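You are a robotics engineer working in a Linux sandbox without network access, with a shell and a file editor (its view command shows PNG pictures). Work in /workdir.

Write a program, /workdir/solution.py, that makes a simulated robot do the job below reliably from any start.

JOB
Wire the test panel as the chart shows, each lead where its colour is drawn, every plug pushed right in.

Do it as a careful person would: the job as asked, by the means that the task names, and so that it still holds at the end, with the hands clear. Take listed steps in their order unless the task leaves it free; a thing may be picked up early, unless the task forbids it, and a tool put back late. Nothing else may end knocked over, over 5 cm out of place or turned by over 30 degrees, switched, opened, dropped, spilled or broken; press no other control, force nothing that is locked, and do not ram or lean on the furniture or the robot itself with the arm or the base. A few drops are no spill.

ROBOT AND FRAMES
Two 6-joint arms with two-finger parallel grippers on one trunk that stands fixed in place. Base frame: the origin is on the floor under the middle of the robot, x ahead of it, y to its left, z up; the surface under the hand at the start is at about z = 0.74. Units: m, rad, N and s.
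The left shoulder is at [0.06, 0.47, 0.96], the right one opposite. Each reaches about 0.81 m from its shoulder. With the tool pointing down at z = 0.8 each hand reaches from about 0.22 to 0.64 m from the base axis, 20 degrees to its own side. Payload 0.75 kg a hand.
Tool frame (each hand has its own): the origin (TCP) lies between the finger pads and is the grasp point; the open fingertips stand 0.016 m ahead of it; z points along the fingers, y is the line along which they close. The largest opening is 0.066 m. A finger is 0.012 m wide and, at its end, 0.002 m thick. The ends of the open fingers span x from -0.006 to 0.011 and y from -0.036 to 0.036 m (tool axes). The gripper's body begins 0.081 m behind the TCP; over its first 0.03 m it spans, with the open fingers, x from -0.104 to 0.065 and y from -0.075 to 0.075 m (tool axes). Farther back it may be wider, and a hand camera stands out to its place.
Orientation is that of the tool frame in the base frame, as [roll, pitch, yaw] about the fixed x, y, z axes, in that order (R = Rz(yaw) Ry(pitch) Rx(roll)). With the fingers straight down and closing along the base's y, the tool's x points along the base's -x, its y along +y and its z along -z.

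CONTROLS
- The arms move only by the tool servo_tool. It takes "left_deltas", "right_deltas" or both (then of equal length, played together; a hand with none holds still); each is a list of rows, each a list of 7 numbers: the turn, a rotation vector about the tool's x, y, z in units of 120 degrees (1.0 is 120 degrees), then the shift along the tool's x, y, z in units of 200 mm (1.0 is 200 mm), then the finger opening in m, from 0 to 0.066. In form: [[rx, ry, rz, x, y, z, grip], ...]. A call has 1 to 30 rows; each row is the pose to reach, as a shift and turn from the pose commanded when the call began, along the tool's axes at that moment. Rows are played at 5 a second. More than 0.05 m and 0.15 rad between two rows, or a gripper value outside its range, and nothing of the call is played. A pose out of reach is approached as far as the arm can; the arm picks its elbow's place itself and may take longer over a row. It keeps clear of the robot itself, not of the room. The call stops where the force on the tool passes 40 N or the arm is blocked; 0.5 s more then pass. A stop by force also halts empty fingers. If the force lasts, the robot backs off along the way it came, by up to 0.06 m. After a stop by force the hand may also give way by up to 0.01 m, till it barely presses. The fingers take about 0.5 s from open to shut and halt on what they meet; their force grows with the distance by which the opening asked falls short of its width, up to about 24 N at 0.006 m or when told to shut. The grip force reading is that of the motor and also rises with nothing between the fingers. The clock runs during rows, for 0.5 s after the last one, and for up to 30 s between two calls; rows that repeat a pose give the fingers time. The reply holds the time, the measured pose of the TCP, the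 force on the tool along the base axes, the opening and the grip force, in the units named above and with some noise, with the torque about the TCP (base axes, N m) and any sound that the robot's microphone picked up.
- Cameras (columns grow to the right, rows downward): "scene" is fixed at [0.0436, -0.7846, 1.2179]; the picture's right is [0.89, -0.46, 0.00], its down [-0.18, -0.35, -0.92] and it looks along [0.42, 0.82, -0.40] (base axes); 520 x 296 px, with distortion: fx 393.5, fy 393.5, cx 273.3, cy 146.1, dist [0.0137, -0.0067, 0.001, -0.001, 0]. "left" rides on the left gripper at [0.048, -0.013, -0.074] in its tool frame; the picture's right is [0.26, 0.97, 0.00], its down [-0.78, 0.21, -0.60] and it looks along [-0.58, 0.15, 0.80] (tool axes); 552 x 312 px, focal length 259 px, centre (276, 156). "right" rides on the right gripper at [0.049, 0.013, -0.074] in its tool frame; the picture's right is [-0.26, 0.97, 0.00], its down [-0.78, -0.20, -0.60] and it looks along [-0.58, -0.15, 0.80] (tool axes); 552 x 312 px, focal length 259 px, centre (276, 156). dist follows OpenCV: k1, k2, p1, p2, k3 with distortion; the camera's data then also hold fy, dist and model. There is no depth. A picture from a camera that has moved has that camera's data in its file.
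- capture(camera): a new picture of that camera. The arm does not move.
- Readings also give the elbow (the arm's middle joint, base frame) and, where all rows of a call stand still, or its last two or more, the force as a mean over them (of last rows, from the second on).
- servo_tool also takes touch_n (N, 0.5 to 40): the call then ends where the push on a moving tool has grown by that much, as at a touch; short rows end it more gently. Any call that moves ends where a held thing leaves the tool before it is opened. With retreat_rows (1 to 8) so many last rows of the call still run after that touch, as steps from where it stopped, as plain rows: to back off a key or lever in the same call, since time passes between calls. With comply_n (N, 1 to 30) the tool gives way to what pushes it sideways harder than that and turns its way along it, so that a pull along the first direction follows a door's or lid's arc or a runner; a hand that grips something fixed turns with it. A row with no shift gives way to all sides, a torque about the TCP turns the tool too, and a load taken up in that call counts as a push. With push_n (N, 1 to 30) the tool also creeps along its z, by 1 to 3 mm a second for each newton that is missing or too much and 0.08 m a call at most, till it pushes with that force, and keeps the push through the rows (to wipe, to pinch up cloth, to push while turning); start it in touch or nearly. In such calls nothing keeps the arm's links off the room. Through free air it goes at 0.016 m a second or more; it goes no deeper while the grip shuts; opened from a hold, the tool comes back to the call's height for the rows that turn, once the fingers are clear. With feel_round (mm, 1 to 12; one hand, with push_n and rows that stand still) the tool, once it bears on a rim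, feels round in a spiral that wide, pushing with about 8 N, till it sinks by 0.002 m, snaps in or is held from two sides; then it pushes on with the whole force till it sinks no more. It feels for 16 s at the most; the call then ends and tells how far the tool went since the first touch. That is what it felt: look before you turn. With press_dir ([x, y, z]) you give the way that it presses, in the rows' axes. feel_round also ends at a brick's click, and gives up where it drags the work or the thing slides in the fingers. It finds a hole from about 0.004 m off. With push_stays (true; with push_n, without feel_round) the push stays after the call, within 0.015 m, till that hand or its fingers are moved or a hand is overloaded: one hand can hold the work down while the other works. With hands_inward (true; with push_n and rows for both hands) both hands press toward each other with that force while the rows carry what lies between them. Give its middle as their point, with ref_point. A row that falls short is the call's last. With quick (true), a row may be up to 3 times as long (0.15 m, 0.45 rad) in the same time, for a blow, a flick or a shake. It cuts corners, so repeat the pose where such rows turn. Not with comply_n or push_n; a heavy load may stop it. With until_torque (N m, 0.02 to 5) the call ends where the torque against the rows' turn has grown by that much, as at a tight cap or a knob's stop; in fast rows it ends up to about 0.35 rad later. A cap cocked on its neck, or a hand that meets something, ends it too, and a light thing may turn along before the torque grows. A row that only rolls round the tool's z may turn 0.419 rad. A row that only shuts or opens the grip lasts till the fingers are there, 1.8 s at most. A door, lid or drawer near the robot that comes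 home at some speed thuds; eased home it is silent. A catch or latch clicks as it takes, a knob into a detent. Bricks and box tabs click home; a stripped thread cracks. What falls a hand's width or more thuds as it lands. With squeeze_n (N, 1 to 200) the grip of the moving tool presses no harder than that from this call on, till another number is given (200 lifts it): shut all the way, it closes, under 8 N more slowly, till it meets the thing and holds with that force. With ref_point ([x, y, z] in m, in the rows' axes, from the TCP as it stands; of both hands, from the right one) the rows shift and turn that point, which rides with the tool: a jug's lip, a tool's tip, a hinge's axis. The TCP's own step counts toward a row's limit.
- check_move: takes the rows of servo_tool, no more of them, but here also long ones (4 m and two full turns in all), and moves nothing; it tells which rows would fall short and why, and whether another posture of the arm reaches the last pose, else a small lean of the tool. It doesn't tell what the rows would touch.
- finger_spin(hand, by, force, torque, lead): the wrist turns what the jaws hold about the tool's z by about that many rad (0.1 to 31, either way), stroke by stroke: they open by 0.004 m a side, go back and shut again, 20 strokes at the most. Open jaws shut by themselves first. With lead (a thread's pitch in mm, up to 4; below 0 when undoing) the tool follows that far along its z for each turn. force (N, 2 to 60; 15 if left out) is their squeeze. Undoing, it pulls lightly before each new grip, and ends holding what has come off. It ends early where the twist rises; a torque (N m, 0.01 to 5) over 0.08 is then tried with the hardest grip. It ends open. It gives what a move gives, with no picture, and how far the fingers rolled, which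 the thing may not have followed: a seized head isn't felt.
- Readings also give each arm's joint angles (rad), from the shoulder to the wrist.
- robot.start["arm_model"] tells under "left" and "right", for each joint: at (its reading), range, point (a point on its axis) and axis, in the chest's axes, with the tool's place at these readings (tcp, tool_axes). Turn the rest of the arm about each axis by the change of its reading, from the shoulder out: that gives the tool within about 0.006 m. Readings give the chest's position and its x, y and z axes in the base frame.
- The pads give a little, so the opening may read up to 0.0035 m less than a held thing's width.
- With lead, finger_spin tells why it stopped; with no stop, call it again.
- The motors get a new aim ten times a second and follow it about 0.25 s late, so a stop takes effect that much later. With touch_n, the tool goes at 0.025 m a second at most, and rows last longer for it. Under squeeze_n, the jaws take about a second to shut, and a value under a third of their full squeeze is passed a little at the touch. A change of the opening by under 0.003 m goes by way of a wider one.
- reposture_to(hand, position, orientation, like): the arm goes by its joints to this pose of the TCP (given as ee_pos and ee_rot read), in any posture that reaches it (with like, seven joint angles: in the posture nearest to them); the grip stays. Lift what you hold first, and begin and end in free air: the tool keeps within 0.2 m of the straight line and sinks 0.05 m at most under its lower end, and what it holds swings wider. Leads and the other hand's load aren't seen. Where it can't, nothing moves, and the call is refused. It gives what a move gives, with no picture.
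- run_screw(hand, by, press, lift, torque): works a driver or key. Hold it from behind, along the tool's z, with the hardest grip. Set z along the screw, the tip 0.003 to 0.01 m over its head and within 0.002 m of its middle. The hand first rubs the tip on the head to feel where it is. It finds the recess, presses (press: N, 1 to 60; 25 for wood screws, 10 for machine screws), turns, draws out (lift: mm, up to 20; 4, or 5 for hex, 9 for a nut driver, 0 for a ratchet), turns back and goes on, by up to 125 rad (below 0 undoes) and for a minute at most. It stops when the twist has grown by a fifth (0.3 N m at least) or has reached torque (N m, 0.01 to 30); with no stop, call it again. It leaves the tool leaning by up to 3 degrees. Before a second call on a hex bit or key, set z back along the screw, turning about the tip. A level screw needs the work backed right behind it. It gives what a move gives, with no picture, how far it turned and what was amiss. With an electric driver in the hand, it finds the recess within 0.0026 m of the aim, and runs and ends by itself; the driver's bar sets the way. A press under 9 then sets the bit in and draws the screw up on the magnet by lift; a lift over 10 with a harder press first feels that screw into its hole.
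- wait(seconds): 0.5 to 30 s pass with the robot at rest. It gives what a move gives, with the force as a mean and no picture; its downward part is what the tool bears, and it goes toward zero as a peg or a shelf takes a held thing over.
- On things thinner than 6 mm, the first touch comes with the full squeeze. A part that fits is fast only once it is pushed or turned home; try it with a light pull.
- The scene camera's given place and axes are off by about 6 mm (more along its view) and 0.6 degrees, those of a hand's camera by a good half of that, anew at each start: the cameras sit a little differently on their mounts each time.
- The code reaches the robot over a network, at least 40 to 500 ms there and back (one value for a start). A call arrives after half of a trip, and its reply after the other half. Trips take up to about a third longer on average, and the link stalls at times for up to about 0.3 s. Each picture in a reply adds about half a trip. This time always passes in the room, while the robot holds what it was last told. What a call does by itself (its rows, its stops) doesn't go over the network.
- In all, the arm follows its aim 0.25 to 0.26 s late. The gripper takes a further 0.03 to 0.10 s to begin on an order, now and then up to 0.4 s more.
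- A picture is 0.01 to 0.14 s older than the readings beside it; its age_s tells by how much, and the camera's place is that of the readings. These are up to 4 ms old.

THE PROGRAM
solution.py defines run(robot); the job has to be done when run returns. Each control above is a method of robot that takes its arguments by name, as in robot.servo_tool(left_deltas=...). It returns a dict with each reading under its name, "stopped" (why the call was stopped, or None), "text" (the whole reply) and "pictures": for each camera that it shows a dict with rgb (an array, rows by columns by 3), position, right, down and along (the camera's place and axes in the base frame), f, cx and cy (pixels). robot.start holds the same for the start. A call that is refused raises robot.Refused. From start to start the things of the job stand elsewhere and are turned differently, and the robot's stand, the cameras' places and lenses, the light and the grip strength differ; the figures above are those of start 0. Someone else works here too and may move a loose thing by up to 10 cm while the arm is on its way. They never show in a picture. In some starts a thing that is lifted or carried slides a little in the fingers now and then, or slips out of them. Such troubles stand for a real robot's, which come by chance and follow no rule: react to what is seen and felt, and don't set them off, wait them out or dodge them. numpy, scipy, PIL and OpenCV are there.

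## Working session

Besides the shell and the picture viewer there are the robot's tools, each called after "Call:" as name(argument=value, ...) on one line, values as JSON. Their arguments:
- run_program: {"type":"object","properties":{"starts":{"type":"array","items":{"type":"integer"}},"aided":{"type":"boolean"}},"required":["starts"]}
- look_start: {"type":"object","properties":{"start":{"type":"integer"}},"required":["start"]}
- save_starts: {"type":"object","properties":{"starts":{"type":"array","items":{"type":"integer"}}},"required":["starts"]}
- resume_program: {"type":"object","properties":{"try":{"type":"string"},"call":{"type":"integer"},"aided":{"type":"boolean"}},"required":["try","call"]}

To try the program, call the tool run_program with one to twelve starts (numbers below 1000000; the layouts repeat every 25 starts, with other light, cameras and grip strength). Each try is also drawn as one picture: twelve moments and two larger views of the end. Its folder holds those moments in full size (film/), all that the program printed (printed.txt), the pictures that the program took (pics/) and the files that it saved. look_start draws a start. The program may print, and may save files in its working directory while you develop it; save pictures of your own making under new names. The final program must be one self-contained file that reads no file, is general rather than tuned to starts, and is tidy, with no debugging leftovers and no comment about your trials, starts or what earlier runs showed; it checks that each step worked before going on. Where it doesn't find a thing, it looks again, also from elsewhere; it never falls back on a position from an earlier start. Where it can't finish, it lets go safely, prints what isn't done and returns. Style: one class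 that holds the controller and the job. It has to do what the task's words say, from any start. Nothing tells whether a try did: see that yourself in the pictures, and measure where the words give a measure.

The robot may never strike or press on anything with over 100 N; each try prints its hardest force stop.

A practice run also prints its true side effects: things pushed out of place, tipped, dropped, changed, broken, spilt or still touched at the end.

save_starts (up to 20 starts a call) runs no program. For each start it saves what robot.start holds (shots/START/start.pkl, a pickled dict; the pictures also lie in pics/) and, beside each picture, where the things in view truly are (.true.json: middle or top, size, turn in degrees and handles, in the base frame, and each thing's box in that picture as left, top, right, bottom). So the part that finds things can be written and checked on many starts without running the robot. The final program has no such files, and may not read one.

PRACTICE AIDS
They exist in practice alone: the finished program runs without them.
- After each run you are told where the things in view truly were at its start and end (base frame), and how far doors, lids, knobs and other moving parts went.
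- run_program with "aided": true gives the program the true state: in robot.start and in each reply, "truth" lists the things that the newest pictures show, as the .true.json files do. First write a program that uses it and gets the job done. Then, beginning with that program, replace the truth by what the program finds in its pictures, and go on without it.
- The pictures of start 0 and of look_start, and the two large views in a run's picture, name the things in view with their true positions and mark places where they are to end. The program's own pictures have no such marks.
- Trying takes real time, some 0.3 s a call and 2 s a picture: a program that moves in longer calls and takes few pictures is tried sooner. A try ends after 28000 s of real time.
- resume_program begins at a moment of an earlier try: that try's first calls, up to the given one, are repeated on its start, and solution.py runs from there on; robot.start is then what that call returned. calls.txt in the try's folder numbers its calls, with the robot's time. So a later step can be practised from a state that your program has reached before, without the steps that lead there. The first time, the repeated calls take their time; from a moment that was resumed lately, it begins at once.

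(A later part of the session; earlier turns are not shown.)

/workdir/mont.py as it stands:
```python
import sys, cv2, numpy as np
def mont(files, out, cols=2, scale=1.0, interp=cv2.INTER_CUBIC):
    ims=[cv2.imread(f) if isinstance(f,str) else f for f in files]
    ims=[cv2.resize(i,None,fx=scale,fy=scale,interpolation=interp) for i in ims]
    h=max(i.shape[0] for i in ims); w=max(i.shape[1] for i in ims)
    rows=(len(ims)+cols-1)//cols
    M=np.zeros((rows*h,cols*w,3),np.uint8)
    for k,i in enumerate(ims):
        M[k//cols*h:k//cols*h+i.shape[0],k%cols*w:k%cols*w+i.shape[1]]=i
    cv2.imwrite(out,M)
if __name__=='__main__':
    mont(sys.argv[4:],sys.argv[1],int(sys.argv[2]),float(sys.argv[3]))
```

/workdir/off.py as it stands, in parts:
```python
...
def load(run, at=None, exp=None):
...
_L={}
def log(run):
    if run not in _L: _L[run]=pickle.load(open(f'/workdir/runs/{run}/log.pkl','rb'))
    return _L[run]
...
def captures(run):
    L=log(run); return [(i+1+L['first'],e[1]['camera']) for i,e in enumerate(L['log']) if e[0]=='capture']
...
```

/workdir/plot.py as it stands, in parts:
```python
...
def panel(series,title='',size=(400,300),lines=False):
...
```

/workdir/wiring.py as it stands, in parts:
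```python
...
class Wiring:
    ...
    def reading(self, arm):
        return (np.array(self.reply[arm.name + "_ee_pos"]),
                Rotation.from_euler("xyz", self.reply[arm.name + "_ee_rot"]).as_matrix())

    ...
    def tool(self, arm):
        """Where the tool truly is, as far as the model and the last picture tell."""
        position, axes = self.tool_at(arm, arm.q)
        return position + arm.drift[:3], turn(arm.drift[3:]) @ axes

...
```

```bash
cd /workdir && head -12 runs/033_start0/printed.txt | cut -c1-200; python off.py 033_start0; python off.py 033_start0 3 0.8 81 82 83 85 86 88 89 91 92
```

```text
  67   164     4  right tool [0.3173 -0.247 0.798] z [0.0609 0.7367 -0.6734] q [0.3 0.4 2.5 1.7 0.8 0.3] F [3.1, 0.6, -5.5] w 0.011
  69   172    13 hang right tool [0.3593 -0.0212 1.165] z [0.4577 0.6747 -0.579] q [1 0.1 1.4 -0 0.7 2.2] F [-4.3, -5.2, -5.2] w 0.011
  69   172    13 MARK hang
  70   172    14 None [([0.363, -0.032, 0.881], -146.0, 18), ([0.361, -0.014, 1.158], 172.0, 85)]
  71   172    15 None [([0.359, -0.058, 0.877], -138.0, 11), ([0.361, -0.014, 1.158], 172.0, 85)]
  72   172    16 None [([0.357, -0.07, 0.876], -137.0, 7), ([0.361, -0.014, 1.159], 172.0, 85)]
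  73   172    18 None [([0.357, -0.076, 0.876], -136.0, 6), ([0.361, -0.014, 1.159], 172.0, 85)]
  74   172    19 None [([0.356, -0.079, 0.876], -136.0, 5), ([0.361, -0.014, 1.159], 172.0, 85)]
  75   172    21 None [([0.356, -0.079, 0.876], -136.0, 5), ([0.361, -0.014, 1.159], 172.0, 85)]
  76   172    22 None [([0.356, -0.079, 0.876], -136.0, 5), ([0.361, -0.014, 1.159], 172.0, 85)]
  77   172    23 None [([0.356, -0.079, 0.876], -136.0, 5), ([0.362, -0.014, 1.159], 172.0, 85)]
  78   172    26 None [([0.356, -0.079, 0.876], -136.0, 5), ([0.361, -0.013, 1.158], 172.0, 85)]
[(67, 'left'), (70, 'left'), (71, 'left'), (72, 'left'), (73, 'left'), (74, 'left'), (75, 'left'), (76, 'left'), (77, 'left'), (78, 'left'), (79, 'left'), (80, 'left'), (81, 'left'), (82, 'scene'), (83, 'right'), (85, 'left'), (86, 'scene'), (88, 'left'), (89, 'scene'), (91, 'left'), (92, 'scene')]
```

View /workdir/v/a.png

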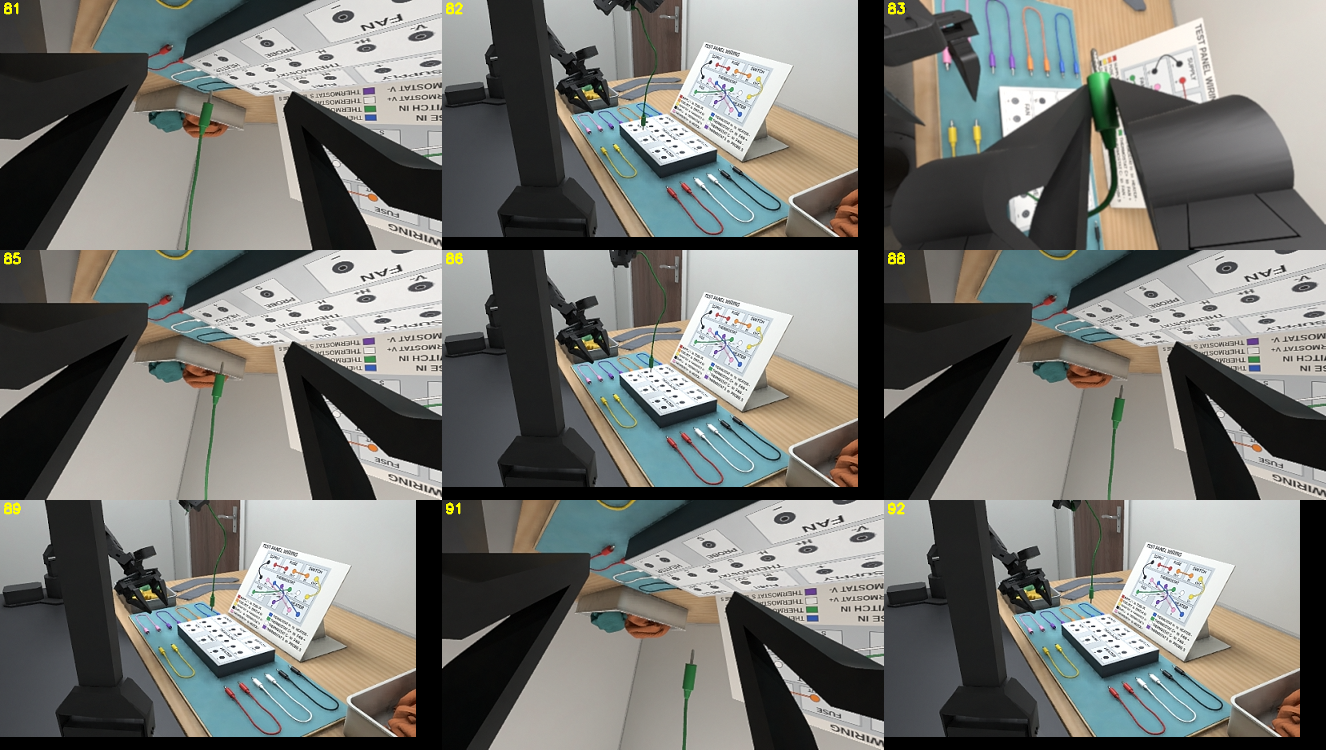

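```bash
cd /workdir && cat > t.py <<'E'
from off import *
import re
for run in ('027_start0','030_start0'):
    d,G=load(run); L=log(run); last=None; out=[]
    for n,c in captures(run):
        if c!='right': continue
        m=L['meta'][n]
        if not m['fixed']: continue
        a=m['arm']; p,R=d.tool(a); tip=p+R@a.held.tip
        if last is not None:
            b=SimpleNamespace(**vars(last)); b.q=a.q; p0,R0=d.tool(b); pred=p0+R0@a.held.tip
            way=np.linalg.norm(pred-ltip); out.append(np.r_[1e3*(tip-pred),1e3*way,1e3*(tip[2]-d.panel[2])])
        last=a; ltip=tip
    out=np.array(out); free=(out[:,4]>1)&(np.r_[9,out[:-1,4]]>1)
    print(run,len(out),free.sum(),'free sd',out[free].std(0).round(2),'mean',out[free].mean(0).round(2),'contact sd',out[~free].std(0).round(2))
# body limit
pts=[];ok=[]
for run in ('024_start0','024_start7','024_start21'):
    d,G=load(run); L=log(run)
    for name,a,r in L['log']:
        if name!='servo_tool' or isinstance(r,tuple): continue
        h=[k for k in a if k.endswith('deltas')][0][:-7]; arm=d.arms[h]; d.reply=r; p,R=d.reading(arm)
        bad="robot's body" in r['text']
        (pts if bad else ok).append(np.r_[p-0.2*R[:,2],p,R[:,0]])
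    del _L[run] 
np.set_printoptions(precision=3,suppress=True)
pts=np.array(pts);ok=np.array(ok)
print(len(pts)); print(np.unique((pts/0.02).round()*0.02,axis=0)[::4])
f=lambda w: np.hypot(w[:,0]-0.06,w[:,2]-0.85)
print(np.percentile(f(pts),[0,10,50,90,100])); print(np.sort(f(ok))[:40])
E
sed -i 's/del _L\[run\]/import off; off._L.clear()/' t.py; python t.py
```

```text
027_start0 7 4 free sd [ 0.34  0.09  0.23 11.29  2.69] mean [-0.07 -0.03 -0.04 13.17  6.07] contact sd [ 0.98  1.02  0.05  6.43 14.65]
030_start0 81 20 free sd [0.17 0.18 0.26 5.44 2.61] mean [-0.11  0.04 -0.03  7.63  5.95] contact sd [ 0.41  0.25  0.18 10.2  10.95]
202
[[ 0.1   0.02  0.98  0.24 -0.04  0.84  0.54 -0.42  0.72]
 [ 0.12  0.02  0.98  0.26 -0.08  0.86  0.5  -0.42  0.76]
 [ 0.12  0.08  0.98  0.24  0.1   0.82  0.8  -0.    0.6 ]
 [ 0.14 -0.12  0.98  0.28 -0.1   0.84  0.68 -0.02  0.72]
 [ 0.14 -0.04  0.98  0.28 -0.06  0.84  0.72 -0.04  0.68]
 [ 0.14 -0.    0.98  0.26 -0.08  0.82  0.62 -0.48  0.62]
 [ 0.16 -0.06  0.98  0.3  -0.04  0.84  0.68  0.    0.74]
 [ 0.16 -0.02  0.98  0.26 -0.08  0.82  0.64 -0.5   0.58]
 [ 0.16  0.02  0.98  0.28 -0.06  0.84  0.54 -0.52  0.66]
 [ 0.16  0.02  0.98  0.28 -0.04  0.84  0.58 -0.44  0.68]
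 [ 0.16  0.04  0.98  0.28 -0.06  0.84  0.6  -0.32  0.72]
 [ 0.16  0.06  0.98  0.26 -0.04  0.84  0.44 -0.5   0.74]
 [ 0.18 -0.06  0.98  0.32 -0.04  0.84  0.72 -0.    0.7 ]
 [ 0.18  0.    0.98  0.32 -0.04  0.84  0.68 -0.32  0.66]
 [ 0.18  0.02  0.98  0.28 -0.04  0.82  0.7  -0.36  0.62]
 [ 0.18  0.02  0.98  0.3  -0.06  0.84  0.62 -0.44  0.66]
 [ 0.18  0.02  0.98  0.3  -0.04  0.84  0.6  -0.38  0.72]
 [ 0.18  0.06  0.98  0.26 -0.04  0.82  0.54 -0.62  0.56]
 [ 0.2  -0.04  0.94  0.34 -0.04  0.8   0.7   0.02  0.7 ]
 [ 0.2  -0.    0.98  0.28 -0.04  0.78  0.76 -0.52  0.4 ]
 [ 0.2   0.    0.98  0.32 -0.04  0.82  0.7  -0.36  0.62]
 [ 0.2   0.02  0.98  0.3  -0.06  0.82  0.72 -0.42  0.56]
 [ 0.2   0.04  0.94  0.34 -0.    0.8   0.64 -0.34  0.68]
 [ 0.22 -0.02  0.96  0.32 -0.04  0.8   0.78 -0.36  0.5 ]
 [ 0.22  0.    0.98  0.28 -0.04  0.78  0.82 -0.42  0.4 ]
 [ 0.22 -0.    0.98  0.3  -0.04  0.8   0.8  -0.4   0.42]
 [ 0.24 -0.    0.96  0.28 -0.06  0.78  0.82 -0.48  0.32]
 [ 0.24  0.06  0.98  0.22 -0.06  0.84  0.14 -0.74  0.66]]
[0.137 0.149 0.172 0.203 0.242]
[0.137 0.141 0.142 0.142 0.142 0.143 0.143 0.145 0.145 0.146 0.147 0.148 0.148 0.15  0.15  0.15  0.15  0.151 0.154 0.154 0.155 0.155 0.156 0.156 0.156 0.157 0.157 0.157 0.157 0.157 0.158 0.158 0.158 0.158 0.159 0.159
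 0.159 0.159 0.159 0.16 ]
```

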